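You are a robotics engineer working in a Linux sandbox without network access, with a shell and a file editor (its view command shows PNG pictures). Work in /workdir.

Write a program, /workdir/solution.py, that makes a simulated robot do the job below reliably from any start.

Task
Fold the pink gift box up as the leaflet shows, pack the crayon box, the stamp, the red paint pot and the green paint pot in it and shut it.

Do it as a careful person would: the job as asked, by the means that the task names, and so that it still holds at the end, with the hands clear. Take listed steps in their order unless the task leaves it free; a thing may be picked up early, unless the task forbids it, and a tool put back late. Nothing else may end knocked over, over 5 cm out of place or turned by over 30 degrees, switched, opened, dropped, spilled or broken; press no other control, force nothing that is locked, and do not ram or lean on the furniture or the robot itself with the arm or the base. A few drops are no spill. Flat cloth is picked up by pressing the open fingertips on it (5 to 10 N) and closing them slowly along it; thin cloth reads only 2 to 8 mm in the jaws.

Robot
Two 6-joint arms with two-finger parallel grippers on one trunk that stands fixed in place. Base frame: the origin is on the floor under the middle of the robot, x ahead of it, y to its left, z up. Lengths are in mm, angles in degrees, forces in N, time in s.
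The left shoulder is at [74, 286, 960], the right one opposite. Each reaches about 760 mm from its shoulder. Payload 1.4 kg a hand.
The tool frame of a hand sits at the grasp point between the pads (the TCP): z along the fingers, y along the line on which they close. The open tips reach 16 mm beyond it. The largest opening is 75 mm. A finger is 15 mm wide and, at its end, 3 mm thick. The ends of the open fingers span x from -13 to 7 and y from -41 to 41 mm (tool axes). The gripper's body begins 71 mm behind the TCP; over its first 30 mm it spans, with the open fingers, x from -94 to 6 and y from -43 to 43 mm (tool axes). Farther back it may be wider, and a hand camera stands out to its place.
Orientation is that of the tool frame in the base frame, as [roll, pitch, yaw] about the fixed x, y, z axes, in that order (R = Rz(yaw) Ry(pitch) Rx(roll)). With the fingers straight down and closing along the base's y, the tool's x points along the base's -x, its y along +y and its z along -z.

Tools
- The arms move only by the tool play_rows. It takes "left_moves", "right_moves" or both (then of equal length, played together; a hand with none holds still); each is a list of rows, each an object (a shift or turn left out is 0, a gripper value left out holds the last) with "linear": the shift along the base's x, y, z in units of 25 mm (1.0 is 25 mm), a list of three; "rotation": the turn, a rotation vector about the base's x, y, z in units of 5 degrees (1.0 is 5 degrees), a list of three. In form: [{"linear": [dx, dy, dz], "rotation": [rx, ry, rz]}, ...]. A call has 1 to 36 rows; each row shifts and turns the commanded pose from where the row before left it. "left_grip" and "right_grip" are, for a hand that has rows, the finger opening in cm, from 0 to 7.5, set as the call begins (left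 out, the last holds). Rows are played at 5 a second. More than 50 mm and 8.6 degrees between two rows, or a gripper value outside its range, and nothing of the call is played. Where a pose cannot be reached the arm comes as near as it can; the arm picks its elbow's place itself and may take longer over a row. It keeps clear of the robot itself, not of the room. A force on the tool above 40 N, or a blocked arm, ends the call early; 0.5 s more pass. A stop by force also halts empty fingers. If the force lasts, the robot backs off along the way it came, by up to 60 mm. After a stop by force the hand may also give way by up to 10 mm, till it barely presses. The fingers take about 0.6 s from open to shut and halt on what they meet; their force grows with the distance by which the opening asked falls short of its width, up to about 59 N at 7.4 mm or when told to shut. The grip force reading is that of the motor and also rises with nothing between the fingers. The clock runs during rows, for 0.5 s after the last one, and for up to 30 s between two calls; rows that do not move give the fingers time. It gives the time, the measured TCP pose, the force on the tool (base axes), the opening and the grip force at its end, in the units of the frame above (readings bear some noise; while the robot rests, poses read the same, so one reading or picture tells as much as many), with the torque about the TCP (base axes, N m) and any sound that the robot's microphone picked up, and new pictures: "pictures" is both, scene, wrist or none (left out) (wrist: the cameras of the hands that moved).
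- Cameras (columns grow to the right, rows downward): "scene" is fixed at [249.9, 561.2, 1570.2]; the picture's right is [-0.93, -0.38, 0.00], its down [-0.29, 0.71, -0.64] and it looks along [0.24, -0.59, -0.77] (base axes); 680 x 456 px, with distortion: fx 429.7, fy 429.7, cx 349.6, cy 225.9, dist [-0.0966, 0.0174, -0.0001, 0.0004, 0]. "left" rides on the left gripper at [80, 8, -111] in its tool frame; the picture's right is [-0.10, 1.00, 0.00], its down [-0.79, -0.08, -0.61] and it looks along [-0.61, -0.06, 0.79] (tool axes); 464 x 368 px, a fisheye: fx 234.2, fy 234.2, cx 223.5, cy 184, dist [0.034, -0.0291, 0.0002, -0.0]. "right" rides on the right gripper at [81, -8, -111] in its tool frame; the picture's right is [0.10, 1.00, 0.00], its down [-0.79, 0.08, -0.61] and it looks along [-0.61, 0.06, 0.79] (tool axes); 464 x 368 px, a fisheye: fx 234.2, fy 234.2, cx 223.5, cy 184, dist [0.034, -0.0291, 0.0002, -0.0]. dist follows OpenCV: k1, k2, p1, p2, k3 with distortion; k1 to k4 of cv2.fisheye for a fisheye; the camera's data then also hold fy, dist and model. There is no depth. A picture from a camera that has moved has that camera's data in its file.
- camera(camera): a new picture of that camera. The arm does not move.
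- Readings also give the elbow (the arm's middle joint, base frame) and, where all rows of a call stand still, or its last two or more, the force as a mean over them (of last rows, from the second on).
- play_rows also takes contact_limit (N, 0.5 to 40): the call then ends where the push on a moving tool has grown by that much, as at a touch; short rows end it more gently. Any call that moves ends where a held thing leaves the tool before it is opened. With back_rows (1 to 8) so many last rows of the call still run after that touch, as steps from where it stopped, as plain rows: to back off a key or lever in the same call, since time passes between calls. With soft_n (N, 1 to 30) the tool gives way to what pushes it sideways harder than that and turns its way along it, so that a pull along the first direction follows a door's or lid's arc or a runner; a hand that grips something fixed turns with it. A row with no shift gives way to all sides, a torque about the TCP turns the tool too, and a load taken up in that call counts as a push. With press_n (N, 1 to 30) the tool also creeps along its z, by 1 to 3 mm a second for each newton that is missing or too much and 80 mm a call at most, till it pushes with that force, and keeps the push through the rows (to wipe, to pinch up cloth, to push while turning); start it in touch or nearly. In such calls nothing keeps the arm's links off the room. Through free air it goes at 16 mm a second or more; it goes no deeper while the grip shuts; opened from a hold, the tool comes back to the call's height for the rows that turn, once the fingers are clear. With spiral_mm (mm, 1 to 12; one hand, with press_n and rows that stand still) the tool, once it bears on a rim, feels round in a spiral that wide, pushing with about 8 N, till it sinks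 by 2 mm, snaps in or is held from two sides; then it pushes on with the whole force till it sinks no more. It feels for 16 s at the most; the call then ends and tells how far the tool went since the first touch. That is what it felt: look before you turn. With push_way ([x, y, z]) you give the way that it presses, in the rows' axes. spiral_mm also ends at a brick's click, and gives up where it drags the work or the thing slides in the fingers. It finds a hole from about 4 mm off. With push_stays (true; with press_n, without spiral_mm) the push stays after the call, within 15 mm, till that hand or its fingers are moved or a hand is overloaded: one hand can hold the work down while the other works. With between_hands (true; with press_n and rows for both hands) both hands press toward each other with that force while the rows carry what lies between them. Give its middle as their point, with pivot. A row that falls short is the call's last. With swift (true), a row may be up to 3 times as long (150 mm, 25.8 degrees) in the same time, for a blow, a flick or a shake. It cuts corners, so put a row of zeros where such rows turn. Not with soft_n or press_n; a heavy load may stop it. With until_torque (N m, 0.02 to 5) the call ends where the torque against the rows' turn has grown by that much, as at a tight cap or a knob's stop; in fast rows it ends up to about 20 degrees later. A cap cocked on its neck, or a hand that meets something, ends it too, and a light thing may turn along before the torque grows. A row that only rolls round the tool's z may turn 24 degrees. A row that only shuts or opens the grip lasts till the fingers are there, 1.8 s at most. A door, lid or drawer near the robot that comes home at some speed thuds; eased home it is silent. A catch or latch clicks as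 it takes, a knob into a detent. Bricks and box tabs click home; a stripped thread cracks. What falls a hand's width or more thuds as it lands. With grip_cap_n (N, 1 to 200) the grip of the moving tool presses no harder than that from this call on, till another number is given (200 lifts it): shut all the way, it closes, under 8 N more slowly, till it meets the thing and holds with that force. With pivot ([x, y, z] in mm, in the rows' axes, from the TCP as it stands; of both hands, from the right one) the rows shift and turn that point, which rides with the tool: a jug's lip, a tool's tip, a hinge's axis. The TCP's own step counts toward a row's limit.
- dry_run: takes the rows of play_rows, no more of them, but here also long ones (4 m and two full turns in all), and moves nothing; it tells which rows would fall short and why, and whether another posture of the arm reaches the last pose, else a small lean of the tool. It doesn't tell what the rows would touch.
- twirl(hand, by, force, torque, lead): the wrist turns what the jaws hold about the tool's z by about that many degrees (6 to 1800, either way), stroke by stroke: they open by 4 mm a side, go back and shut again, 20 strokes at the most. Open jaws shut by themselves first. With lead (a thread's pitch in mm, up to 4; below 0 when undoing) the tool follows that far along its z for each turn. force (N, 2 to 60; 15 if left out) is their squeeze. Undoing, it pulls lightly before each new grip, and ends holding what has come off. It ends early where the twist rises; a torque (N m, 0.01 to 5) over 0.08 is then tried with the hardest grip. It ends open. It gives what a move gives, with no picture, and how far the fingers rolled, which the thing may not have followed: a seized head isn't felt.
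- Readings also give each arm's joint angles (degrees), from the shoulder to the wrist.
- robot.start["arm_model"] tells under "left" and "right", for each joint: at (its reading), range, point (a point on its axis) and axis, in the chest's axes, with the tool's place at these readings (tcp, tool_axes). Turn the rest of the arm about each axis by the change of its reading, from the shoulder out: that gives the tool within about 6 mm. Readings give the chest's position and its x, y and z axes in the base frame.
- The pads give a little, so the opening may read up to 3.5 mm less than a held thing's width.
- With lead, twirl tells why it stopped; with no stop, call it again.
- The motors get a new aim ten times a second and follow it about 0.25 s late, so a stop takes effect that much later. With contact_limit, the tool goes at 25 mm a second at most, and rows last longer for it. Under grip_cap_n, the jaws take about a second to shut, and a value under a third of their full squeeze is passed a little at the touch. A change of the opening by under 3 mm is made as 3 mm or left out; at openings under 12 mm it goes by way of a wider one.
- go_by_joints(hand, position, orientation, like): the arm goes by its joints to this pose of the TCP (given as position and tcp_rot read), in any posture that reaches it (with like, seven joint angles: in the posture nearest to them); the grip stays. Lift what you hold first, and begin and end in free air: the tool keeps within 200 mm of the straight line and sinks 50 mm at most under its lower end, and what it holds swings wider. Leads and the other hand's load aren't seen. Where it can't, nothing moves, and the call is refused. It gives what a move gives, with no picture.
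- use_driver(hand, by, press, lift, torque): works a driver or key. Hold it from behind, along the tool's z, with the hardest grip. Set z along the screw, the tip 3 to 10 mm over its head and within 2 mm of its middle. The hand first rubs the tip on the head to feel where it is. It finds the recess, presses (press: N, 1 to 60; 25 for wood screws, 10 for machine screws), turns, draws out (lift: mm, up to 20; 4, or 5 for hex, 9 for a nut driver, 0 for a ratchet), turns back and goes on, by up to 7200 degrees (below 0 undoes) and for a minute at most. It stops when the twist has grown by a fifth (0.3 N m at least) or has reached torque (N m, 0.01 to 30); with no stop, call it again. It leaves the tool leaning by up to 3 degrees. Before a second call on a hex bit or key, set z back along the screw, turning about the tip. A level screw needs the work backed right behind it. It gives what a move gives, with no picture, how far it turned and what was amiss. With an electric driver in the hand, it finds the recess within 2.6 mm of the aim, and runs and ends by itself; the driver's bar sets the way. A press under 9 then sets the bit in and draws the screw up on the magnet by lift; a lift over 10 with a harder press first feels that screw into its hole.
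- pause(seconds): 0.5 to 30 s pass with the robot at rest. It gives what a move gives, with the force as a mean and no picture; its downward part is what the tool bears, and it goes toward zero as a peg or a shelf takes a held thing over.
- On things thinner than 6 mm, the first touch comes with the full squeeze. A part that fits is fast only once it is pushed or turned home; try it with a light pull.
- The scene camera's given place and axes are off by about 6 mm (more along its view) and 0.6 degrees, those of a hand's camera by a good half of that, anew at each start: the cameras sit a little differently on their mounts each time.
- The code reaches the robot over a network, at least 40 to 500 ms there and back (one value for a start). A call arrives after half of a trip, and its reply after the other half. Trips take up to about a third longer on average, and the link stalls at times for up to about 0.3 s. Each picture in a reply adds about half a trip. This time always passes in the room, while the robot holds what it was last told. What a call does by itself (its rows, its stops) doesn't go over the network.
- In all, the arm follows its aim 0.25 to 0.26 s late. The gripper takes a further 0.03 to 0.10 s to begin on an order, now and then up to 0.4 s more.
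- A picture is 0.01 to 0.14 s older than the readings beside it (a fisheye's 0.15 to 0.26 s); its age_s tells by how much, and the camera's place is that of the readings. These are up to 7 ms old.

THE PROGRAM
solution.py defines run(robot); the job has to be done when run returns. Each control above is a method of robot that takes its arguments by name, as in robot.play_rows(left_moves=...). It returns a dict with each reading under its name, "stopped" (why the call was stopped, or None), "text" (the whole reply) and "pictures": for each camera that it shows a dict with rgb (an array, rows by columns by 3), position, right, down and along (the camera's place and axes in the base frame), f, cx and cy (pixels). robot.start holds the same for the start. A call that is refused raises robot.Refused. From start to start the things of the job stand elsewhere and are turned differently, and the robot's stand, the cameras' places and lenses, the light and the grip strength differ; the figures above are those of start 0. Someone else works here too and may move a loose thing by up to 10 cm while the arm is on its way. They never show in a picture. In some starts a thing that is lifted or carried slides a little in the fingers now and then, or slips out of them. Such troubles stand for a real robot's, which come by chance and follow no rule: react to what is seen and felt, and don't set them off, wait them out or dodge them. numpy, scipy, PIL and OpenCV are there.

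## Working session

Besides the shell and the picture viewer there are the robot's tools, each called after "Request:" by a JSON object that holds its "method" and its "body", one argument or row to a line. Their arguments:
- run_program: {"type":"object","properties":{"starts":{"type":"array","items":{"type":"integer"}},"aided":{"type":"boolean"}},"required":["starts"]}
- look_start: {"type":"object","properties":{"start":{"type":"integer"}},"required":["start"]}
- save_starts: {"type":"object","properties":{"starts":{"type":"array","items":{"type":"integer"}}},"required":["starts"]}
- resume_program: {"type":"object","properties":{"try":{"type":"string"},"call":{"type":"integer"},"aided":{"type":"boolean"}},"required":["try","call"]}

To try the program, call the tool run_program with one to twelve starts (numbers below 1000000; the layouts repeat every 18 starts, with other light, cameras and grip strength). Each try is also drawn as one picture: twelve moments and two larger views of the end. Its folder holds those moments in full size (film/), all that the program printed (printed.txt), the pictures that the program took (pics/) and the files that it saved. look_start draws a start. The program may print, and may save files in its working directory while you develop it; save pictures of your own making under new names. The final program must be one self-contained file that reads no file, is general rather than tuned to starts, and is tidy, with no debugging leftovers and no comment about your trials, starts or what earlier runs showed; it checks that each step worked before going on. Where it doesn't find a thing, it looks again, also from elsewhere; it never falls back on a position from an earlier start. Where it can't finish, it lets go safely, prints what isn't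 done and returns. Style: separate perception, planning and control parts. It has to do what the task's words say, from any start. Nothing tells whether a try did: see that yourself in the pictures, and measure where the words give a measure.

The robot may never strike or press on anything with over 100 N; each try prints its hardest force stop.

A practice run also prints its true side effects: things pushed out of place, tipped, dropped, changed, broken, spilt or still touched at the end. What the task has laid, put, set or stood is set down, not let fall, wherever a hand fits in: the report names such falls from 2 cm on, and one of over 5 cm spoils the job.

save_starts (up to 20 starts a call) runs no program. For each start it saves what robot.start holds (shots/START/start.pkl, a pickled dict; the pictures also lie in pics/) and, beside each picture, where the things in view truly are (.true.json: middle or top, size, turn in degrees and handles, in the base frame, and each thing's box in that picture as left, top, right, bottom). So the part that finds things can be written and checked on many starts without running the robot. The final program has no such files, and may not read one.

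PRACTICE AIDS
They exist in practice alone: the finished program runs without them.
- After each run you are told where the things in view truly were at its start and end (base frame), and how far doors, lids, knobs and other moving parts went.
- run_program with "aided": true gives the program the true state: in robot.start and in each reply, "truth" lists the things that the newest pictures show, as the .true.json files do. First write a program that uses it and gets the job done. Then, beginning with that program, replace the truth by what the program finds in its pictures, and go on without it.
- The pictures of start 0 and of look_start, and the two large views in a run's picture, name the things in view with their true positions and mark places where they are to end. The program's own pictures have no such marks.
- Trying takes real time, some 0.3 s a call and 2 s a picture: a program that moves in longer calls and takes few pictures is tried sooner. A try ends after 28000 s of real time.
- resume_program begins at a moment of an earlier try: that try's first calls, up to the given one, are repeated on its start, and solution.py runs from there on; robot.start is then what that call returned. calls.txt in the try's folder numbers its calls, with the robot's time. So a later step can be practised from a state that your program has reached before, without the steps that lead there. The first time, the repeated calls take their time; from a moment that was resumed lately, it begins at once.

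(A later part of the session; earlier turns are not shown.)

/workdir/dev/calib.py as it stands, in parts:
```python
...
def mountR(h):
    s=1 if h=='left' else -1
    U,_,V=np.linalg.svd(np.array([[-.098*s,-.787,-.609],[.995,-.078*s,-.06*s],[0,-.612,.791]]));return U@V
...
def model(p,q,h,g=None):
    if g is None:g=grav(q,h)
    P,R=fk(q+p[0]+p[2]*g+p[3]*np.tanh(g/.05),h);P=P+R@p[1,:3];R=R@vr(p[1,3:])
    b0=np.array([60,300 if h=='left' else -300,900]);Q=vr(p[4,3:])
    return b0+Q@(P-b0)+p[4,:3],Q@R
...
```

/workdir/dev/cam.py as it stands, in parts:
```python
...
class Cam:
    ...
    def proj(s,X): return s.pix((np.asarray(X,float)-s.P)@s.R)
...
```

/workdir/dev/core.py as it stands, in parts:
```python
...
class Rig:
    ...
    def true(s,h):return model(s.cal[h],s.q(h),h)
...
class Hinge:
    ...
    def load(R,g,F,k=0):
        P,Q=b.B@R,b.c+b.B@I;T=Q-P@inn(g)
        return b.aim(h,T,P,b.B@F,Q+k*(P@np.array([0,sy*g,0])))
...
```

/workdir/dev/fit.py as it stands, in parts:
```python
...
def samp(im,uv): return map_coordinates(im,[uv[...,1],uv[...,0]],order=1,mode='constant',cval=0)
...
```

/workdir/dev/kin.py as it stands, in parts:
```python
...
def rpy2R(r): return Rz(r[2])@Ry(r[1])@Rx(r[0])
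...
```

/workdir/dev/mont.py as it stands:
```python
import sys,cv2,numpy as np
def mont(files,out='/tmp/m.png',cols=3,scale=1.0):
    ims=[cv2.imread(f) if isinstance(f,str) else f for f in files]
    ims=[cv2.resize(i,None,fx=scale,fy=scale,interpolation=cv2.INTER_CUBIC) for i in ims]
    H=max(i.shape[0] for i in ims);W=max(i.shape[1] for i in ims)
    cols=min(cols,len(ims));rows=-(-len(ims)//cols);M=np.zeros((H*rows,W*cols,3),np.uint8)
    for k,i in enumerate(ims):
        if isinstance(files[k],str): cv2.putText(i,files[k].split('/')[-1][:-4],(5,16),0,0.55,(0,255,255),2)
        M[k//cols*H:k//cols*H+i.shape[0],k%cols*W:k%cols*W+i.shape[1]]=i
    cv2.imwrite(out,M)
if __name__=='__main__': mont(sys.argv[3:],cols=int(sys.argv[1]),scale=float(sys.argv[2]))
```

```bash
cd /workdir; cat dev/kin.py dev/cam.py dev/calib.py dev/fit.py dev/mock.py dev/m.sh; sed -n 1,60p dev/lib.py
```

```text
import numpy as np
from scipy.spatial.transform import Rotation as Ro
def Rx(a): a=np.radians(a);c,s=np.cos(a),np.sin(a);return np.array([[1,0,0],[0,c,-s],[0,s,c]])
def Ry(a): a=np.radians(a);c,s=np.cos(a),np.sin(a);return np.array([[c,0,s],[0,1,0],[-s,0,c]])
def Rz(a): a=np.radians(a);c,s=np.cos(a),np.sin(a);return np.array([[c,-s,0],[s,c,0],[0,0,1]])
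def rpy2R(r): return Rz(r[2])@Ry(r[1])@Rx(r[0])
def R2rpy(R): return Ro.from_matrix(R).as_euler('xyz',degrees=True)
def rv(R): return Ro.from_matrix(R).as_rotvec(degrees=True)
def vr(v): return Ro.from_rotvec(v,degrees=True).as_matrix()
def unit(v): v=np.array(v,float);return v/np.linalg.norm(v)
LO=np.array([-148,-88,2,-88,2,-118.]);HI=np.array([173,118,175,88,178,118.])
def chain(q,side):
    s=1 if side=='left' else -1
    R=Rz(-s*q[0]);P=np.array([60,300*s,960.])+R@[20,0,0];pts=[P]
    R=R@Ry(q[1]);P=P+R@[0,0,264];pts.append(P)
    R=R@Ry(q[2]);P=P+R@[-60,0,245];pts.append(P)
    R=R@Ry(q[3]);P=P+R@[0,0,74];pts.append(P)
    R=R@Rx(-s*(q[4]-90))@Rz(-s*q[5]);P=P+R@[44,0,166.3];pts.append(P)
    return pts,R
def fk(q,side):
    p,R=chain(q,side);return p[-1],R
def ik(P,R,side):
    s=1 if side=='left' else -1
    W=np.array(P)-R@[44,0,166.3]-[60,300*s,960]
    h=np.degrees(np.arctan2(W[1],W[0]));M=Rz(-h)@R;W=Rz(-h)@W
    z=M[:,2];b=-np.degrees(np.arcsin(np.clip(z[1],-1,1)));pit=np.degrees(np.arctan2(z[0],z[2]))%360
    if pit>330: pit-=360
    N=(Ry(pit)@Rx(b)).T@M;roll=np.degrees(np.arctan2(N[1,0],N[0,0]))
    J=W-Ry(pit)@[0,0,74]-[20,0,0];d=np.hypot(J[0],J[2]);L2=np.hypot(245,60)
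    c=(d*d-264**2-L2**2)/(2*264*L2)
    if abs(c)>1: return None
    e=np.arccos(c);a=np.degrees(np.arctan2(J[0],J[2])-np.arctan2(L2*np.sin(e),264+L2*np.cos(e)))
    q3=np.degrees(e)+13.76
    return np.array([-s*h,a,q3,pit-a-q3,90-s*b,-s*roll])
def margin(P,R,side):
    q=ik(P,R,side)
    if q is None: return -99
    return min((q-LO).min(),(HI-q).min(),q[2]-25,trunk(P,R))
HANDPTS=np.array([[80,0,-111,22],[-75,25,-86,22],[-75,-25,-86,22],[-10,40,-75,22],[-10,-40,-75,22],[-44,0,-130,35],[-44,0,-170,45],[0,0,0,12]])
def trunk(P,R):
    X=np.array(P)+HANDPTS[:,:3]@R.T
    d=np.maximum(np.maximum([-65,-430,780]-X,X-[160,430,852]),0)
    return (np.linalg.norm(d,axis=1)-HANDPTS[:,3]).min()
def frame(z,y):
    z=unit(z);y=unit(np.array(y)-z*(z@y));return np.column_stack([np.cross(y,z),y,z])
DOWN=frame([0,0,-1],[0,1,0])
import numpy as np,cv2
from kin import *
class Cam:
    def __init__(s,p):
        s.p=p;s.rgb=p['rgb'];s.P=np.array(p['position'],float)
        U,_,V=np.linalg.svd(np.column_stack([p['right'],p['down'],p['along']]));s.R=U@V
        s.fish=p['model']=='fisheye';s.k=np.array(p['dist']);s.f=np.array([p['f'],p['fy']]);s.c=np.array([p['cx'],p['cy']])
    def pix(s,X):
        k=s.k
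        if s.fish:
            r=np.hypot(X[...,0],X[...,1])+1e-9;t=np.arctan2(r,X[...,2]);t2=t*t
            d=t*(1+t2*(k[0]+t2*(k[1]+t2*(k[2]+t2*k[3]))));d=np.where(t>1.45,9,d)
            return X[...,:2]*(d/r)[...,None]*s.f+s.c
        z=np.maximum(X[...,2],1e-3);x=X[...,0]/z;y=X[...,1]/z;r=np.minimum(x*x+y*y,2.0)
        g=1+r*(k[0]+r*(k[1]+r*k[4]))
        return np.stack([x*g+2*k[2]*x*y+k[3]*(r+2*x*x),y*g+k[2]*(r+2*y*y)+2*k[3]*x*y],-1)*s.f+s.c
    def proj(s,X): return s.pix((np.asarray(X,float)-s.P)@s.R)
    def ray(s,uv):
        uv=np.asarray(uv,float).reshape(-1,2);K=np.array([[s.f[0],0,s.c[0]],[0,s.f[1],s.c[1]],[0,0,1]])
        if s.fish:
            m=(uv-s.c)/s.f;d=np.hypot(m[:,0],m[:,1])+1e-9;t=d.copy();k=s.k
            for _ in range(12): t2=t*t;t=np.minimum(d/(1+t2*(k[0]+t2*(k[1]+t2*(k[2]+t2*k[3])))),1.5)
            v=np.column_stack([m/d[:,None]*np.sin(t)[:,None],np.cos(t)])
        else:
            m=cv2.undistortPoints(uv[:,None],K,s.k)[:,0];v=np.column_stack([m,np.ones(len(m))]);v/=np.linalg.norm(v,axis=1)[:,None]
        return v@s.R.T
    def hit(s,uv,z):
        v=s.ray(uv);return s.P+v*((z-s.P[2])/v[:,2])[:,None]
    def flat(s,c,B,xs,ys,z):
        X,Y=np.meshgrid(xs,ys,indexing='ij');W=np.stack([X,Y,np.full(X.shape,z)],-1)@B.T+c
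        uv=s.proj(W).astype(np.float32);return cv2.remap(s.rgb,uv[...,0],uv[...,1],cv2.INTER_CUBIC)
import numpy as np,cv2
from fit import *
from scipy.optimize import least_squares
def mountR(h):
    s=1 if h=='left' else -1
    U,_,V=np.linalg.svd(np.array([[-.098*s,-.787,-.609],[.995,-.078*s,-.06*s],[0,-.612,.791]]));return U@V
def mountP(h): return np.array([80,8 if h=='left' else -8,-111.])
TIP=np.array([6,39.,16.])
def tips(cam,h,gap):
    out=[];g=cam.rgb.max(-1).astype(np.float32)
    for sy in(-1,1):
        X=np.array([TIP[0],sy*(TIP[1]-37.5+gap/2),TIP[2]]);u=cam.pix((X-mountP(h))@mountR(h)).round().astype(int)
        x0,y0=u[0]-30,u[1]-22;roi=cv2.resize(g[y0:y0+56,x0:x0+60],None,fx=4,fy=4,interpolation=cv2.INTER_CUBIC)
        dark=np.percentile(roi[-30:],12);bg=np.median(roi[:60])
        if bg-dark<60:return None
        n,lab=cv2.connectedComponents((roi<(dark+bg)/2).astype(np.uint8));row=lab[-1][lab[-1]>0]
        if not len(row):return None
        ys,xs=np.nonzero(lab==np.bincount(row).argmax());top=ys.min()
        if top<4 or np.ptp(xs[ys<top+24])>50:return None
        out.append([x0+(xs[ys<top+10].mean()+.5)/4-.5,y0+(top+.5)/4-.5])
    return np.array(out)
def mount(cam,h,gap):
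    t=tips(cam,h,gap)
    if t is None:return None
    X=np.array([[TIP[0],sy*(TIP[1]-37.5+gap/2),TIP[2]] for sy in(-1,1)])
    o=least_squares(lambda p:(cam.pix((X-p)@mountR(h))-t).ravel(),mountP(h))
    return o.x,np.abs(o.fun).max()
def grav(q,h):
    pts,R=chain(q,h);s=1 if h=='left' else -1;ax=Rz(-s*q[0])@[0,1,0]
    a5=Rz(-s*q[0])@Ry(q[1]+q[2]+q[3])@[-s,0,0];a6=-s*R[:,2]
    M=[(1.5,(pts[0]+pts[1])/2,1),(1.0,(pts[1]+pts[2])/2,2),(.45,(pts[2]+pts[3])/2,3),(.4,pts[3]+R@[0,0,15],4),(.7,pts[3]+R@[12,0,75],5)]
    J=[(pts[0],ax),(pts[1],ax),(pts[2],ax),(pts[3],a5),(pts[3],a6)]
    return np.array([0]+[sum(np.cross(c-p,[0,0,-9.81e-3*m])@a for m,c,k in M if k>i) for i,(p,a) in enumerate(J)])
SIG=np.array([[1,1,1,3,3,3],[4,4,4,.5,.5,.5],[.01,.1,.2,.5,.5,.5],[.01,.01,.01,.2,.3,.3],[8,8,8,.6,.6,.6]])
def model(p,q,h,g=None):
    if g is None:g=grav(q,h)
    P,R=fk(q+p[0]+p[2]*g+p[3]*np.tanh(g/.05),h);P=P+R@p[1,:3];R=R@vr(p[1,3:])
    b0=np.array([60,300 if h=='left' else -300,900]);Q=vr(p[4,3:])
    return b0+Q@(P-b0)+p[4,:3],Q@R
def solve(obs,h):
    G=[grav(o[0],h) for o in obs]
    def res(x):
        p=x.reshape(5,6)*SIG;r=[]
        for (q,P2,R2),g in zip(obs,G):
            P,R=model(p,q,h,g);r+=list(P-P2)+list(4*rv(R@R2.T))
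        return np.r_[r,x]
    o=least_squares(res,np.zeros(30),max_nfev=10)
    return o.x.reshape(5,6)*SIG,o.fun[:-30].reshape(-1,6)/[1,1,1,4,4,4]
import numpy as np,cv2
from cam import *
from scipy.ndimage import map_coordinates
TH=2.6
HALF=[(0,170.2),(30,170.2),(32,173.2),(63,173.2),(65,170.2),(81.5,170.2),(83.5,134),None,(89.5,130.4),(119.5,130.4),(129.5,112),(129.5,73.3),(131.8,73.3),(131.8,-73.3),(129.5,-73.3),(129.5,-106.5),(119.5,-125.3),(98,-125.3),None,
 (95,-132.5),(104,-141.5),(118.8,-167),(118.8,-243),(82.5,-256),(82,-264.7),(77,-264.7),(65,-300.5),(0,-300.5)]
def outline(half=None,step=5):
    half=half or HALF;P=[];N=[]
    for sx in(1,-1):
        for a,b in zip(half[:-1],half[1:]):
            if a is None or b is None: continue
            a=np.array(a,float);b=np.array(b,float);L=np.linalg.norm(b-a)
            if L<9: continue
            t=(b-a)/L
            for u in np.linspace(3,L-3,max(1,int(L/step))):
                p=a+t*u;P.append([sx*p[0],p[1],TH]);N.append([-sx*t[1],t[0],0])
    return np.array(P),np.array(N)
def chroma(rgb):
    f=cv2.GaussianBlur(rgb.astype(np.float32),(0,0),.6)
    return f[...,0]-f[...,1],f.max(-1)
def samp(im,uv): return map_coordinates(im,[uv[...,1],uv[...,0]],order=1,mode='constant',cval=0)
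def fit_flat(cam,c,B,spans=(25,14,8,4,3),half=None,wrot=0.02):
    """moves cam so that the outline fits"""
    P,N=outline(half);W=P@B.T+c;Nw=N@B.T;ch,val=chroma(cam.rgb)
    for sp in spans:
        # lower edge is the silhouette where the cut face is seen
        v=cam.P-W;Wk=W.copy();face=(v*Nw).sum(1)>0;Wk[face,2]-=TH*.5
        u=cam.proj(Wk);t=cam.proj(Wk+np.cross(Nw,[0,0,1]))-u;t/=np.linalg.norm(t,axis=1)[:,None]+1e-9
        n=np.column_stack([t[:,1],-t[:,0]]);n*=np.sign(((cam.proj(Wk+Nw)-u)*n).sum(1))[:,None]
        s=np.arange(-sp-2,sp+2.01,.5);uv=u[:,None]+n[:,None]*s[None,:,None]
        C=samp(ch,uv);V=samp(val,uv)
        g=C[:,:-8]-C[:,8:];ok=(C[:,:-8]>15)&(C[:,8:]<5)&(V[:,8:]>60)
        g=np.where(ok,g,0);k=g.argmax(1);good=g.max(1)>25;i=np.arange(len(k))
        win=np.stack([C[i,k+j] for j in range(9)],1);fr=np.clip((win-win[:,8:])/(win[:,:1]-win[:,8:]+1e-6),0,1)
        d=s[k]+.5*(fr.sum(1)-.5);tg=u+n*d[:,None]
        for it in range(4):
            X=(Wk-cam.P)@cam.R;u0=cam.pix(X);r=((tg-u0)*n).sum(1);J=[]
            for a in np.eye(3):J.append(((cam.pix(X-a*.1)-u0)*n).sum(1)/.1)
            for a in np.eye(3):J.append(((cam.pix(X-np.cross(a,X)*np.radians(.02))-u0)*n).sum(1)/.02)
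            J=np.array(J).T;w=good/(1+(r/max(.6,sp/5))**2)
            x=np.linalg.solve(J.T@(J*w[:,None])+np.diag([wrot*.1]*3+[wrot]*3)*sp,J.T@(w*r))
            cam.P=cam.P+cam.R@x[:3];cam.R=cam.R@vr(x[3:])
    return good.sum(),np.median(np.abs(r[good])) if good.any() else 9
import sys,os,pickle,json,importlib.util
sys.path.insert(0,'/workdir/dev')
from kin import *
class Mock:
    class Refused(Exception):pass
    def __init__(s,i):
        s.start=pickle.load(open(f'/workdir/shots/{i}/start.pkl','rb'));T={}
        for c in['scene','left','right']:
            for t in json.load(open(f'/workdir/shots/{i}/pics/000_{c}.true.json'))['things']:T[t['name']]=t
        s.start['truth']=list(T.values());s.s=dict(s.start);s.s['text']='';s.n=0
    def out(s):
        s.n+=1
        if s.n>3000:raise SystemExit('too many calls')
        return dict(s.s)
    def put(s,h,P,R):
        q=ik(P,R,h)
        if margin(P,R,h)<0 and s.n!=getattr(s,'said',-1):s.said=s.n;print('   mock: unreachable',s.n,h,P.round(),None if q is None else q.round())
        s.s[h+'_position']=list(P);s.s[h+'_tcp_rot']=list(R2rpy(R))
        if q is not None:s.s[h+'_joint angles']=list(q[:2])+[0]+list(q[2:])
    def play_rows(s,**k):
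        for h in('left','right'):
            rows=k.get(h+'_moves')
            if not rows:continue
            assert 1<=len(rows)<=36;json.dumps(k);n=len(rows)
            P=np.array(s.s[h+'_position']);R=rpy2R(s.s[h+'_tcp_rot'])
            for r in rows:
                d=25*np.array(r.get('linear',[0,0,0]));w=5*np.array(r.get('rotation',[0,0,0]))
                assert np.linalg.norm(d)<=50.01 and np.linalg.norm(w)<=8.61,(d,w)
                P=P+d;R=vr(w)@R;s.put(h,P,R)
            if h+'_grip' in k:assert 0<=k[h+'_grip']<=7.5;s.s[h+'_finger_gap']=k[h+'_grip']*10
        s.s['t']+=n*.2+.5;return s.out()
    def dry_run(s,**k):json.dumps(k);return {'text':'all rows can be played'}
    def camera(s,camera):return s.out()
    def pause(s,seconds):s.s['t']+=seconds;return s.out()
    def go_by_joints(s,hand,position,orientation,like=None):s.put(hand,np.array(position),rpy2R(orientation));return s.out()
if __name__=='__main__':
    sp=importlib.util.spec_from_file_location('sol','/workdir/solution.py');m=importlib.util.module_from_spec(sp);sp.loader.exec_module(m)
    os.makedirs('/tmp/mock',exist_ok=True);os.chdir('/tmp/mock');r=Mock(int(sys.argv[1])%18)
    if len(sys.argv)>2:
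        import glob;log=pickle.load(open(glob.glob('/workdir/runs/%03d_*/rig.pkl'%int(sys.argv[2]))[0],'rb'))
        e=log[-1] if len(sys.argv)<4 else min(log,key=lambda e:abs(e['t']-float(sys.argv[3])))
        for h,P in zip(('left','right'),e['key']):r.put(h,np.array(P),e['cmd'][h][1])
        r.s['t']=e['t'];r.s['truth']=list(e['truth'].values());r.start=dict(r.s)
    m.run(r);print('MOCK DONE calls',r.n,'t',r.s['t'])
#!/bin/bash
cd /workdir; timeout 60 python3 dev/mock.py "$@" 2>&1 | grep -v -e ' tip \[' -e '  SEE ' | tail -12
import numpy as np,cv2,pickle
from kin import *
np.set_printoptions(precision=1,suppress=True,linewidth=160)
class Bot:
    def __init__(s,robot,total=1200):
        watchdog(total);s.r=robot;s.last=robot.start;s.cmd={};s.n=0;s.truth={}
        for h in('left','right'): s.cmd[h]=s.pose(h)
        s.note(robot.start);s.log=[]
        if robot.start['t']>0:s.restore()
    def save(s):
        L=s.last;s.log.append(dict(t=L['t'],key=(L['left_position'],L['right_position']),cmd=dict(s.cmd),box=(getattr(s,'c',None),getattr(s,'B',None)),last={k:v for k,v in L.items() if k not in('pictures','truth','text')}))
        pickle.dump(s.log,open('state.pkl','wb'))
    def restore(s):
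        import glob
        L=s.last;best=None
        for f in sorted(glob.glob('/workdir/runs/*/state.pkl')):
            for e in pickle.load(open(f,'rb')):
                d=abs(e['t']-L['t'])+np.abs(np.array(e['key'])-(L['left_position'],L['right_position'])).max()
                if d<3 and(best is None or d<best[0]):best=(d,e,f)
        if best:s.cmd=dict(best[1]['cmd']);s.c,s.B=best[1]['box'];print('restored',best[0],best[2])
        else:print('NOT RESTORED')
    def pose(s,h): return np.array(s.last[h+'_position']),rpy2R(s.last[h+'_tcp_rot'])
    def q(s,h): a=s.last[h+'_joint angles'];return np.array(a[:2]+a[3:])
    def note(s,r):
        Bot.beat=time.time()
        if 'left_position' in r: s.last=r
        t=r.get('truth')
        if t:
            for x in (t['things'] if isinstance(t,dict) else t): s.truth[x['name']]=x
    def rows(s,h,way,n):
        P,R=s.cmd[h];out=[]
        for (P1,R1),k in zip(way,n):
            d=(np.array(P1)-P)/k;w=rv(R1@R.T)/k
            out+=[{'linear':(d/25).tolist(),'rotation':(w/5).tolist()}]*k
            P,R=np.array(P1,float),R1
        return out
    def go(s,left=None,right=None,step=25,ang=6,lg=None,rg=None,still=0,**kw):
        W={h:(w if isinstance(w,list) else [w]) for h,w in(('left',left),('right',right)) if w is not None}
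        m=max(len(w) for w in W.values());n=[1]*m
        for h,w in W.items():
            w+= [w[-1]]*(m-len(w))
            P,R=s.cmd[h]
            for i,(P1,R1) in enumerate(w):
                n[i]=max(n[i],int(np.ceil(max(np.linalg.norm(np.array(P1)-P)/step,np.linalg.norm(rv(R1@R.T))/ang))));P,R=np.array(P1),R1
        for h,w in W.items():
            for P1,R1 in w:
                if margin(P1,R1,h)<0: print('UNREACHABLE',h,np.array(P1),ik(P1,R1,h))
        rows={h:s.rows(h,w,n)+[{'linear':[0,0,0]}]*still for h,w in W.items()}
        N=sum(n)+still
        for i in range(0,N,36):
            a={h+'_moves':r[i:i+36] for h,r in rows.items()}
            if lg is not None:a['left_grip']=lg/10
            if rg is not None:a['right_grip']=rg/10
            r=s.r.play_rows(**a,**kw);s.note(r)
            if r['stopped'] or 'out of reach' in r['text']:
                print('STOP',r['stopped'],[l for l in r['text'].split('\n') if 'reach' in l])
                for h in W:s.cmd[h]=s.pose(h)
                s.save();return r
        for h,w in W.items():s.cmd[h]=(np.array(w[-1][0],float),w[-1][1])
        s.save();return r
```

View /workdir/start0/pics/000_scene.png

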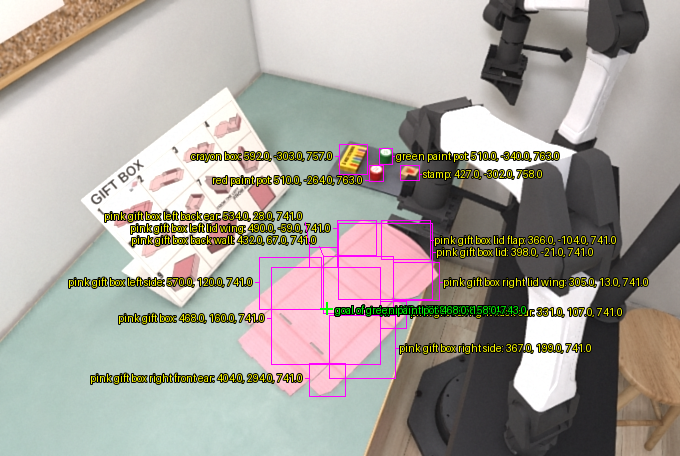

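```bash
cd /workdir; ls runs | tail -8; ls runs/035_start11 runs/035_start11/film runs/035_start11/pics; cat runs/035_start11/printed.txt; cat runs/035_start11/calls.txt | cut -c1-100 | head -60
```

```text
028_start11
029_start11
030_start11
031_start11
032_start11
033_start11
034_start11
035_start11
runs/035_start11:
calls.txt
film
film.png
pics
printed.txt
rig.pkl
snap000.pkl
snap001.pkl
snap002.pkl
snap003.pkl
snap004.pkl
snap005.pkl
snap006.pkl
snap007.pkl
snap008.pkl
solution.py

runs/035_start11/film:
00_0s.png
01_0s.png
02_12s.png
03_18s.png
04_25s.png
05_31s.png
06_43s.png
07_49s.png
08_54s.png
09_59s.png
10_71s.png
11_71s.png

runs/035_start11/pics:
000_left.json
000_left.png
000_right.json
000_right.png
000_scene.json
000_scene.png
001_scene.json
001_scene.png
002_left.json
002_left.png
009_left.json
009_left.png
015_left.json
015_left.png
024_left.json
024_left.png
033_left.json
033_left.png
042_left.json
042_left.png
050_left.json
050_left.png
053_left.json
053_left.png
057_left.json
057_left.png
  SEE 0 start box [401.0, 124.0, 741.0] -179.0 0 
down l tip [-2.  96.7  1.2] z [-0.2 -0.8] F [ 1.5 -1.3 19.6] gap 74.8 gf 0.1 t6
dragged l tip [ 2.5 77.2  1.9] z [-0.4 -5. ] F [ 0.1 -4.5 19.8] gap 74.8 gf 0.0 t10
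[401. 174. 740.]
  SEE 1 dragged box [404.0, 152.0, 742.0] -169.0 0 
down l tip [-1.  97.6  2.2] z [-0.1 -0.7] F [-0.4 -1.1 15. ] gap 74.8 gf 0.0 t16
dragged l tip [-16.6 100.4   3.7] z [-2.7  0.3] F [-4.8 -0.9 17.1] gap 74.6 gf 0.1 t18
[404. 162. 740.]
  SEE 2 dragged box [411.0, 157.0, 742.0] -171.0 0 
press 1.00 l tip [-64.   -2.3   0.2] z [ 1.9 -0.8] F [-0.3  2.1 28.3] gap 74.8 gf 0.0 t25
sq l tip [-66.1   0.2  -0.7] z [ 1.6 -0.4] F [ 0.1  0.2 25.7] gap 70.4 gf 14.3 t27
lean 1.00 held 2.5 l tip [-62.6  -1.3   0.2] z [-24.7  -0.6] F [-0.7 -1.4 25.8] gap 62.0 gf 7.4 t29
  SEE 3 free box [410.0, 157.0, 742.0] -171.0 0 rs=16.4
press 1.00 l tip [-62.2   0.4  -0.2] z [ 1.7 -0.4] F [-2.3  0.5 27.2] gap 74.8 gf 0.1 t36
sq l tip [-64.7   0.9  -0.9] z [ 1.5 -0.4] F [ 1.3 -1.1 26. ] gap 71.0 gf 14.3 t38
lean 1.00 held 3.3 l tip [-59.5  -1.2   0.2] z [-24.6  -0.7] F [ 1.5 -2.1 23.9] gap 58.8 gf 6.5 t40
  SEE 4 free box [408.0, 158.0, 742.0] -171.0 0 rs=28.5
press 1.00 l tip [-60.6  -0.5  -0.4] z [ 1.7 -0.3] F [ 2.9 -1.7 24.7] gap 74.8 gf 0.1 t47
sq l tip [-61.5   0.4  -0.8] z [ 1.6 -0.2] F [-1.1  0.2 26.7] gap 69.0 gf 15.5 t48
lean 1.00 held 0.9 l tip [-54.6  -1.7  -0.2] z [-23.7  -0.4] F [-4.2  1.5 26.4] gap 50.8 gf 0.0 t51
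  SEE 5 free box [407.0, 158.0, 742.0] -171.0 0 rs=39.9
press 1.00 l tip [-53.8  -1.1  -0.5] z [ 1.8 -0.5] F [-3.4  0.9 26.9] gap 74.8 gf 0.7 t58
sq l tip [-57.8  -0.5  -0.5] z [ 1.9 -0.4] F [-1.2  0.4 25.9] gap 61.0 gf 2.8 t59
lean 1.00 held -1.7 l tip [-52.2  -1.8  -0.1] z [-24.5  -0.2] F [-5.3  1.5 27.8] gap 42.4 gf 0.1 t62
jaws l tip [-50.5  -1.2  -0.2] z [-24.3   0.2] F [ 1.7 -3.1 26.1] gap 28.2 gf 1.2 t64
  SEE 6 jaws box [404.0, 158.0, 741.0] -171.0 0 rs=126.2
over l tip [-52.6  -0.9   1.6] z [-16.4  -1.1] F [-0.1 -1.5 19.4] gap 28.6 gf 3.3 t67
  SEE 7 over box [404.0, 158.0, 741.0] -171.0 0 rs=129.1
  SEE 8 free box [404.0, 158.0, 742.0] -171.0 0 rs=72.3
1 0.2 s camera
2 0.8 s camera
3 4.6 s play_rows
4 6.5 s play_rows
5 9.6 s play_rows
6 11.7 s play_rows
7 12.0 s camera
8 13.9 s play_rows
9 15.6 s play_rows
10 18.3 s play_rows
11 20.4 s play_rows
12 20.7 s camera
13 23.2 s play_rows
14 25.3 s play_rows
15 26.9 s play_rows
16 29.2 s play_rows
17 30.8 s play_rows
18 32.5 s play_rows
19 32.9 s camera
20 34.3 s play_rows
21 36.4 s play_rows
22 37.5 s play_rows
23 39.8 s play_rows
24 41.4 s play_rows
25 43.0 s play_rows
26 43.4 s camera
27 44.9 s play_rows
28 47.0 s play_rows
29 48.5 s play_rows
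30 50.8 s play_rows
31 51.9 s play_rows
32 53.6 s play_rows
33 53.9 s camera
34 55.4 s play_rows
35 57.5 s play_rows
36 59.2 s play_rows
37 61.5 s play_rows
38 62.9 s play_rows
39 64.0 s play_rows
40 64.4 s camera
41 67.0 s play_rows
42 67.4 s camera
43 68.9 s play_rows
44 70.5 s play_rows
45 70.9 s camera
```

```bash
cd /workdir; python3 - <<'E'
import json
for i in range(18):
    T={t['name']:t for c in['scene','left','right'] for t in json.load(open(f'shots/{i}/pics/000_{c}.true.json'))['things']}
    b=T['pink gift box']
    print(i,b['centre'],b['yaw'],[(k[:5],T[k]['centre'][:2],T[k].get('yaw')) for k in T if 'pink' not in k and 'goal' not in k])
print([k for k in T]);print(T['pink gift box']);print(T['pink gift box lid'])
E
python3 dev/mont.py 3 1 runs/035_start11/pics/0{09,24,42,53,57}_left.png runs/035_start11/film/11_71s.png
```

```text
0 [468.0, 160.0, 741.0] 159.0 [('crayo', [592.0, -303.0], -87.0), ('stamp', [427.0, -302.0], -96.0), ('red p', [510.0, -264.0], -110.0), ('green', [510.0, -340.0], -70.0)]
1 [430.0, 256.0, 741.0] 161.0 [('crayo', [521.0, -176.0], -81.0), ('stamp', [357.0, -193.0], -90.0), ('red p', [436.0, -147.0], -104.0), ('green', [443.0, -222.0], -64.0), ('goods', [436.0, -185.0], -84.0)]
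2 [439.0, 268.0, 741.0] -152.0 [('crayo', [516.0, -230.0], -100.0), ('stamp', [355.0, -194.0], -109.0), ('red p', [444.0, -175.0], -123.0), ('green', [427.0, -249.0], -83.0), ('goods', [433.0, -211.0], -103.0)]
3 [393.0, 248.0, 741.0] -153.0 [('crayo', [533.0, -165.0], -59.0), ('stamp', [386.0, -241.0], -68.0), ('red p', [442.0, -169.0], -82.0), ('green', [478.0, -237.0], -42.0), ('goods', [457.0, -204.0], -62.0)]
4 [477.0, 191.0, 741.0] -156.0 [('crayo', [548.0, -262.0], -86.0), ('stamp', [384.0, -265.0], -95.0), ('red p', [466.0, -226.0], -109.0), ('green', [467.0, -302.0], -69.0), ('goods', [464.0, -264.0], -89.0)]
5 [498.0, 237.0, 741.0] -171.0 [('crayo', [598.0, -196.0], -92.0), ('stamp', [434.0, -183.0], -101.0), ('red p', [519.0, -152.0], -115.0), ('green', [513.0, -228.0], -75.0), ('goods', [513.0, -189.0], -95.0)]
6 [399.0, 164.0, 741.0] -148.0 [('crayo', [396.0, -259.0], 100.0), ('stamp', [560.0, -239.0], 91.0), ('red p', [482.0, -287.0], 77.0), ('green', [473.0, -211.0], 117.0)]
7 [362.0, 237.0, 741.0] 167.0 [('crayo', [486.0, -213.0], -86.0), ('stamp', [321.0, -215.0], -95.0), ('red p', [403.0, -176.0], -109.0), ('green', [404.0, -252.0], -69.0), ('goods', [401.0, -214.0], -89.0)]
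8 [414.0, 241.0, 741.0] 179.0 [('crayo', [414.0, -242.0], 114.0), ('stamp', [568.0, -182.0], 105.0), ('red p', [505.0, -248.0], 91.0), ('green', [477.0, -177.0], 131.0), ('goods', [494.0, -211.0], 111.0)]
9 [484.0, 127.0, 741.0] 172.0 [('crayo', [339.0, -297.0], 91.0), ('stamp', [504.0, -302.0], 82.0), ('red p', [420.0, -338.0], 68.0), ('green', [423.0, -262.0], 108.0), ('goods', [424.0, -300.0], 88.0)]
10 [440.0, 271.0, 741.0] -161.0 [('crayo', [512.0, -181.0], -102.0), ('stamp', [353.0, -140.0], -111.0), ('red p', [443.0, -124.0], -125.0), ('green', [423.0, -197.0], -85.0), ('goods', [430.0, -160.0], -105.0)]
11 [401.0, 124.0, 741.0] -179.0 [('crayo', [475.0, -313.0], -88.0), ('stamp', [310.0, -309.0], -97.0), ('red p', [394.0, -273.0], -111.0), ('green', [392.0, -349.0], -71.0), ('goods', [390.0, -311.0], -91.0)]
12 [440.0, 128.0, 741.0] 146.0 [('crayo', [571.0, -225.0], -87.0), ('stamp', [406.0, -225.0], -96.0), ('red p', [489.0, -187.0], -110.0), ('green', [489.0, -263.0], -70.0), ('goods', [486.0, -225.0], -90.0)]
13 [461.0, 213.0, 741.0] 175.0 [('crayo', [602.0, -194.0], -79.0), ('stamp', [439.0, -218.0], -88.0), ('red p', [516.0, -168.0], -102.0), ('green', [527.0, -244.0], -62.0), ('goods', [518.0, -207.0], -82.0)]
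14 [497.0, 198.0, 741.0] -160.0 [('crayo', [599.0, -242.0], -93.0), ('stamp', [435.0, -224.0], -102.0), ('red p', [521.0, -195.0], -116.0), ('green', [513.0, -271.0], -76.0)]
15 [438.0, 107.0, 741.0] 158.0 [('crayo', [620.0, -289.0], -82.0), ('stamp', [455.0, -305.0], -91.0), ('red p', [534.0, -259.0], -105.0), ('green', [542.0, -335.0], -65.0)]
16 [441.0, 211.0, 741.0] 154.0 [('crayo', [561.0, -232.0], -84.0), ('stamp', [396.0, -242.0], -93.0), ('red p', [477.0, -199.0], -107.0), ('green', [482.0, -275.0], -67.0), ('goods', [476.0, -237.0], -87.0)]
17 [356.0, 318.0, 741.0] 180.0 [('crayo', [461.0, -144.0], -88.0), ('stamp', [296.0, -142.0], -97.0), ('red p', [379.0, -105.0], -111.0), ('green', [378.0, -181.0], -71.0), ('goods', [376.0, -143.0], -91.0)]
['pink gift box', 'crayon box', 'pink gift box inside', 'stamp', 'red paint pot', 'green paint pot', 'pink gift box back wall', 'pink gift box lid', 'goods board', 'pink gift box right back ear', 'pink gift box right lid wing', 'pink gift box lid flap', 'pink gift box left back ear', 'pink gift box left lid wing', 'pink gift box right side', 'pink gift box left side']
{'name': 'pink gift box', 'centre': [356.0, 318.0, 741.0], 'size': [173.0, 153.0, 3.0], 'yaw': 180.0, 'tilt': 0, 'foot_top_z': [740.0, 743.0], 'box': [378, 79, 467, 181]}
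{'name': 'pink gift box lid', 'centre': [356.0, 125.0, 741.0], 'moves': 'turns', 'axis': [-1.0, 0.0, 0.0], 'pivot': [356.0, 197.0, 741.0], 'now': 0.0, 'shut_open': [90.0, 0.0], 'box': [294, 61, 410, 173]}
```

View /tmp/m.png

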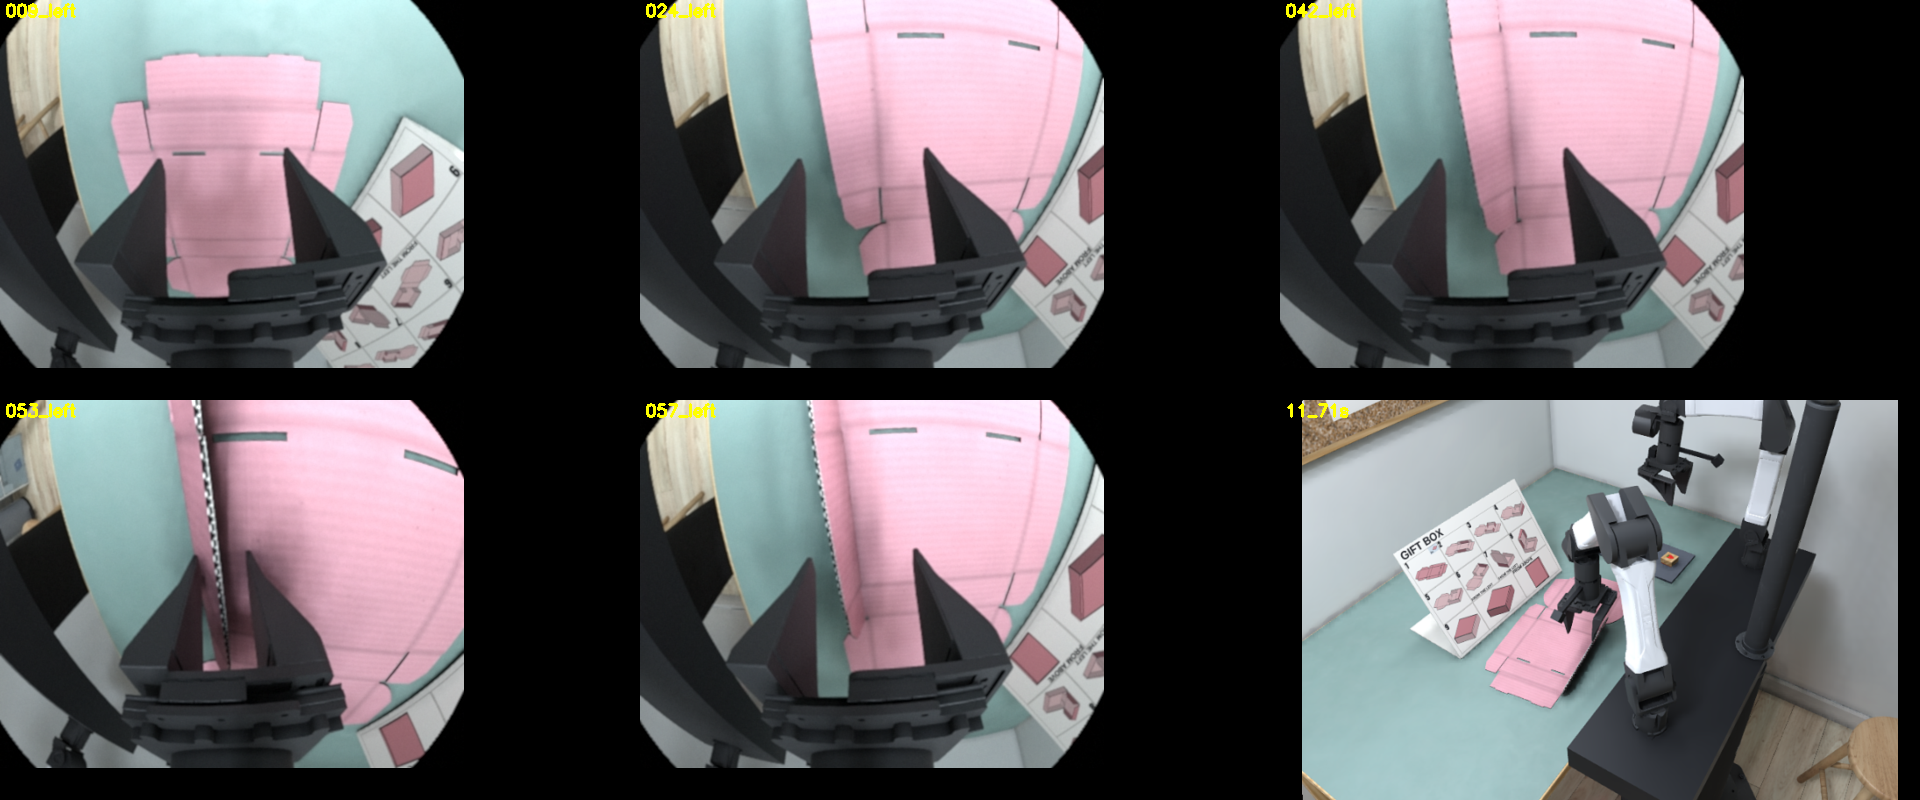

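```bash
cd /workdir; ls shots/11/pics; python3 dev/mont.py 3 1 shots/11/pics/000_left.png shots/11/pics/000_right.png shots/17/pics/000_left.png shots/17/pics/000_right.png shots/3/pics/000_left.png shots/3/pics/000_right.png; ls runs/*/snap*.pkl | wc -l
```

```text
000_left.json
000_left.png
000_left.true.json
000_right.json
000_right.png
000_right.true.json
000_scene.json
000_scene.png
000_scene.true.json
276
```

View /tmp/m.png

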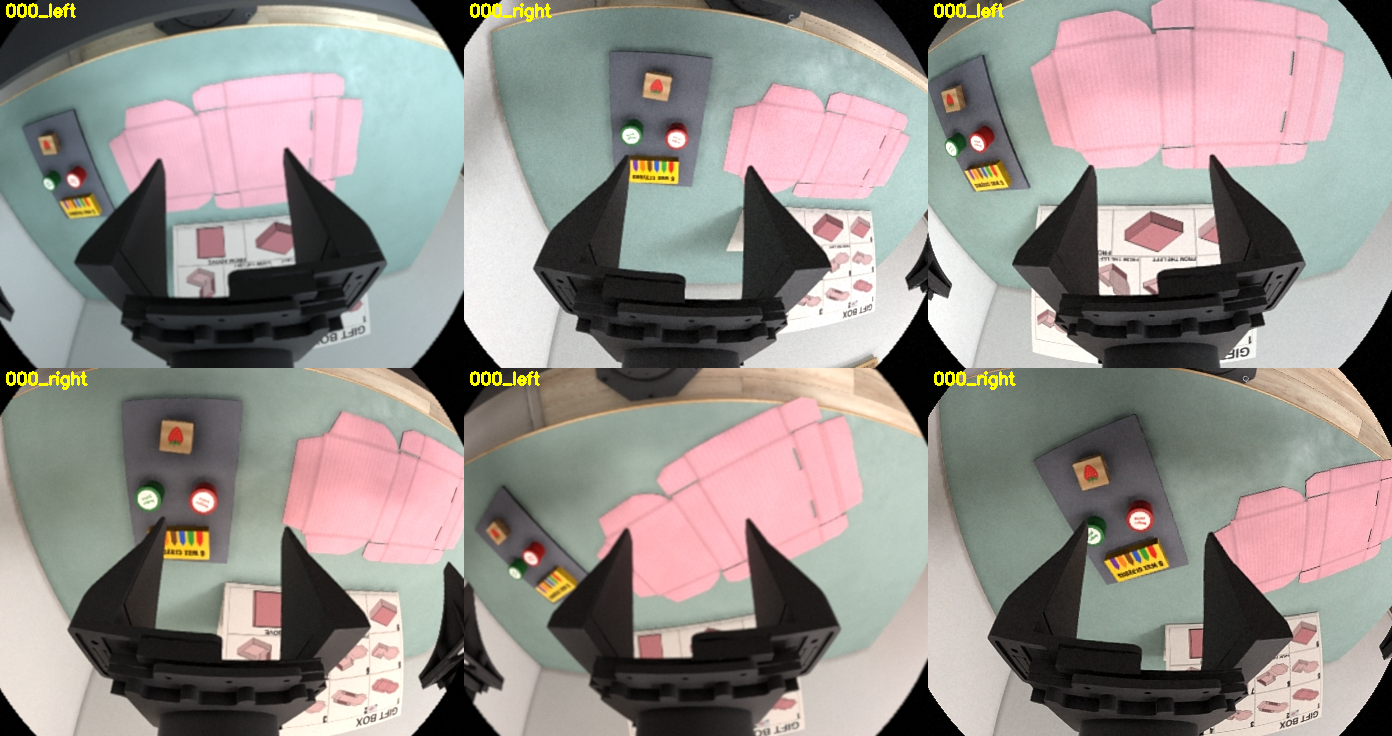

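```bash
cd /workdir; cat > /tmp/pl.py <<'E'
import sys,glob,pickle;sys.path.insert(0,'dev')
from calib import *
cal=pickle.load(open('dev/cal11.pkl','rb'))
print({h:[np.round(x,1) if i else '' for i,x in enumerate(v)] for h,v in cal.items()})
res=[]
for f in sorted(glob.glob('runs/0[23]*_start11/snap*.pkl')):
    d=pickle.load(open(f,'rb'))
    if 'last' not in d or 'left' not in d['pics']:continue
    L=d['last'];P,R=np.array(L['left_position']),rpy2R(L['left_tcp_rot']);q=ik(P,R,'left')
    P,R=model(cal['left'][0],q,'left');c=Cam(d['pics']['left']);c.P=P+R@cal['left'][1];c.R=R@mountR('left')
    X=np.array([[165,y,780.] for y in range(-400,440,10)]);uv=c.proj(X);ok=(np.hypot(*(uv-c.c).T)<225)&(uv[:,1]>0)&(uv[:,1]<260)
    if ok.sum()>10:res.append((np.degrees(np.arctan2(c.P[2]-780,c.P[0]-165)),f,c))
res.sort(key=lambda r:r[0]);print([(round(r[0]),r[1][5:8]) for r in res])
ims=[]
for a,f,c in [res[0],res[len(res)//3],res[2*len(res)//3],res[-1]]:
    im=cv2.resize((255*(c.rgb/255.)**.5).astype(np.uint8),None,fx=2,fy=2,interpolation=cv2.INTER_CUBIC)
    for z,col in((780,(255,0,0)),(852,(0,255,0))):
        for u in c.proj(np.array([[165,y,z] for y in range(-400,440,20)])):cv2.circle(im,tuple((u*2+.5).round().astype(int).tolist()),1,col,-1)
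    ims.append(im[:560])
cv2.imwrite('/tmp/m.png',np.vstack([np.hstack(ims[:2]),np.hstack(ims[2:])])[...,::-1])
E
timeout 100 python3 /tmp/pl.py
```

```text
{'left': ['', array([  75.2,    8.1, -104.7])], 'right': ['', array([  80.,   -8., -111.])]}
[(12, '024'), (14, '021'), (15, '023'), (15, '028'), (15, '028'), (16, '028'), (16, '022'), (16, '021'), (16, '022'), (16, '028'), (16, '021'), (17, '028'), (17, '022'), (17, '028'), (17, '032'), (17, '022'), (17, '025'), (17, '032'), (17, '032'), (18, '028'), (18, '032'), (18, '032'), (18, '021'), (18, '028'), (18, '032'), (18, '035'), (18, '027'), (18, '032'), (18, '032'), (18, '022'), (18, '022'), (18, '032'), (18, '032'), (19, '021'), (19, '028'), (19, '032'), (19, '032'), (19, '032'), (20, '032'), (20, '032'), (20, '025'), (21, '024'), (21, '035'), (21, '021'), (22, '023'), (23, '025'), (24, '021'), (24, '025'), (25, '030'), (25, '025'), (26, '033'), (26, '030'), (26, '021'), (27, '025'), (27, '023'), (28, '033'), (28, '023'), (28, '023'), (28, '021'), (31, '033'), (32, '028'), (32, '028'), (32, '028'), (32, '023'), (34, '024'), (34, '033'), (35, '033'), (35, '035'), (38, '025'), (41, '033'), (41, '031'), (42, '032'), (43, '035'), (44, '035'), (46, '035'), (46, '035'), (46, '035'), (47, '032'), (48, '030'), (48, '030'), (52, '034'), (84, '030'), (84, '035')]
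```

View /tmp/m.png

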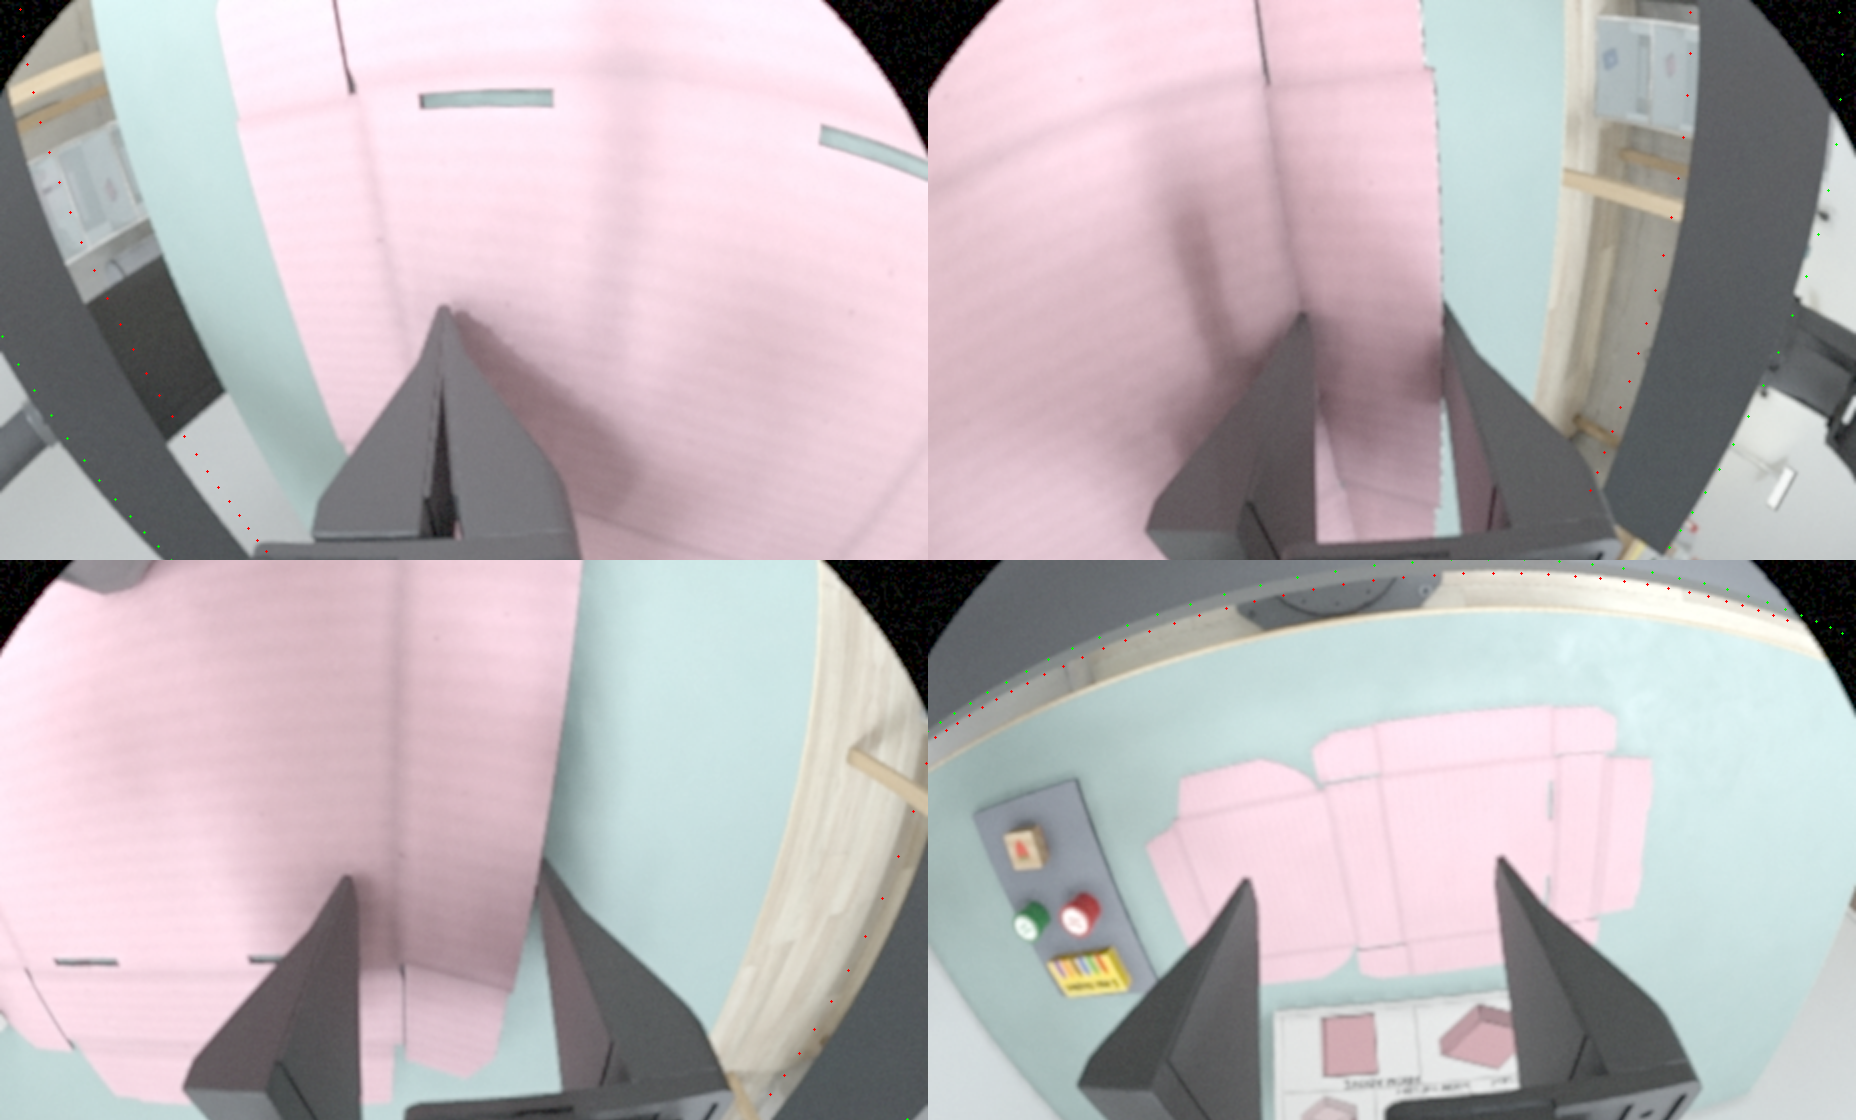

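```bash
cd /workdir; cat >> /tmp/pl.py <<'E'
xs=np.arange(120,175,2.);zs=np.arange(765,815,2.);S=np.zeros((len(xs),len(zs)));ys=np.arange(-300,420,15.)
for a,f,c in res:
    if a>50:continue
    g=np.log(cv2.GaussianBlur(c.rgb.astype(np.float32).mean(-1),(0,0),.7)+10)
    def v(dx,dz):
        X=np.stack(np.broadcast_arrays(xs[:,None,None]+dx,ys[None,None,:],zs[None,:,None]+dz),-1);uv=c.proj(X)
        ok=(np.linalg.norm(uv-c.c,axis=-1)<225)&(uv[...,1]>0)&(uv[...,1]<250);return samp(g,uv),ok
    a1,o1=v(1.5,-1.5);a2,o2=v(-1.5,1.5);S+=((a1-a2)*o1*o2).sum(-1)
for i in range(0,len(xs),2):print(xs[i],zs[S[i].argmax()],round(S[i].max()))
E
timeout 200 python3 /tmp/pl.py | tail -14
```

```text
120.0 773.0 162
124.0 773.0 171
128.0 775.0 176
132.0 777.0 171
136.0 777.0 175
140.0 779.0 199
144.0 781.0 225
148.0 783.0 236
152.0 785.0 263
156.0 787.0 286
160.0 789.0 265
164.0 791.0 220
168.0 791.0 197
172.0 791.0 179
```

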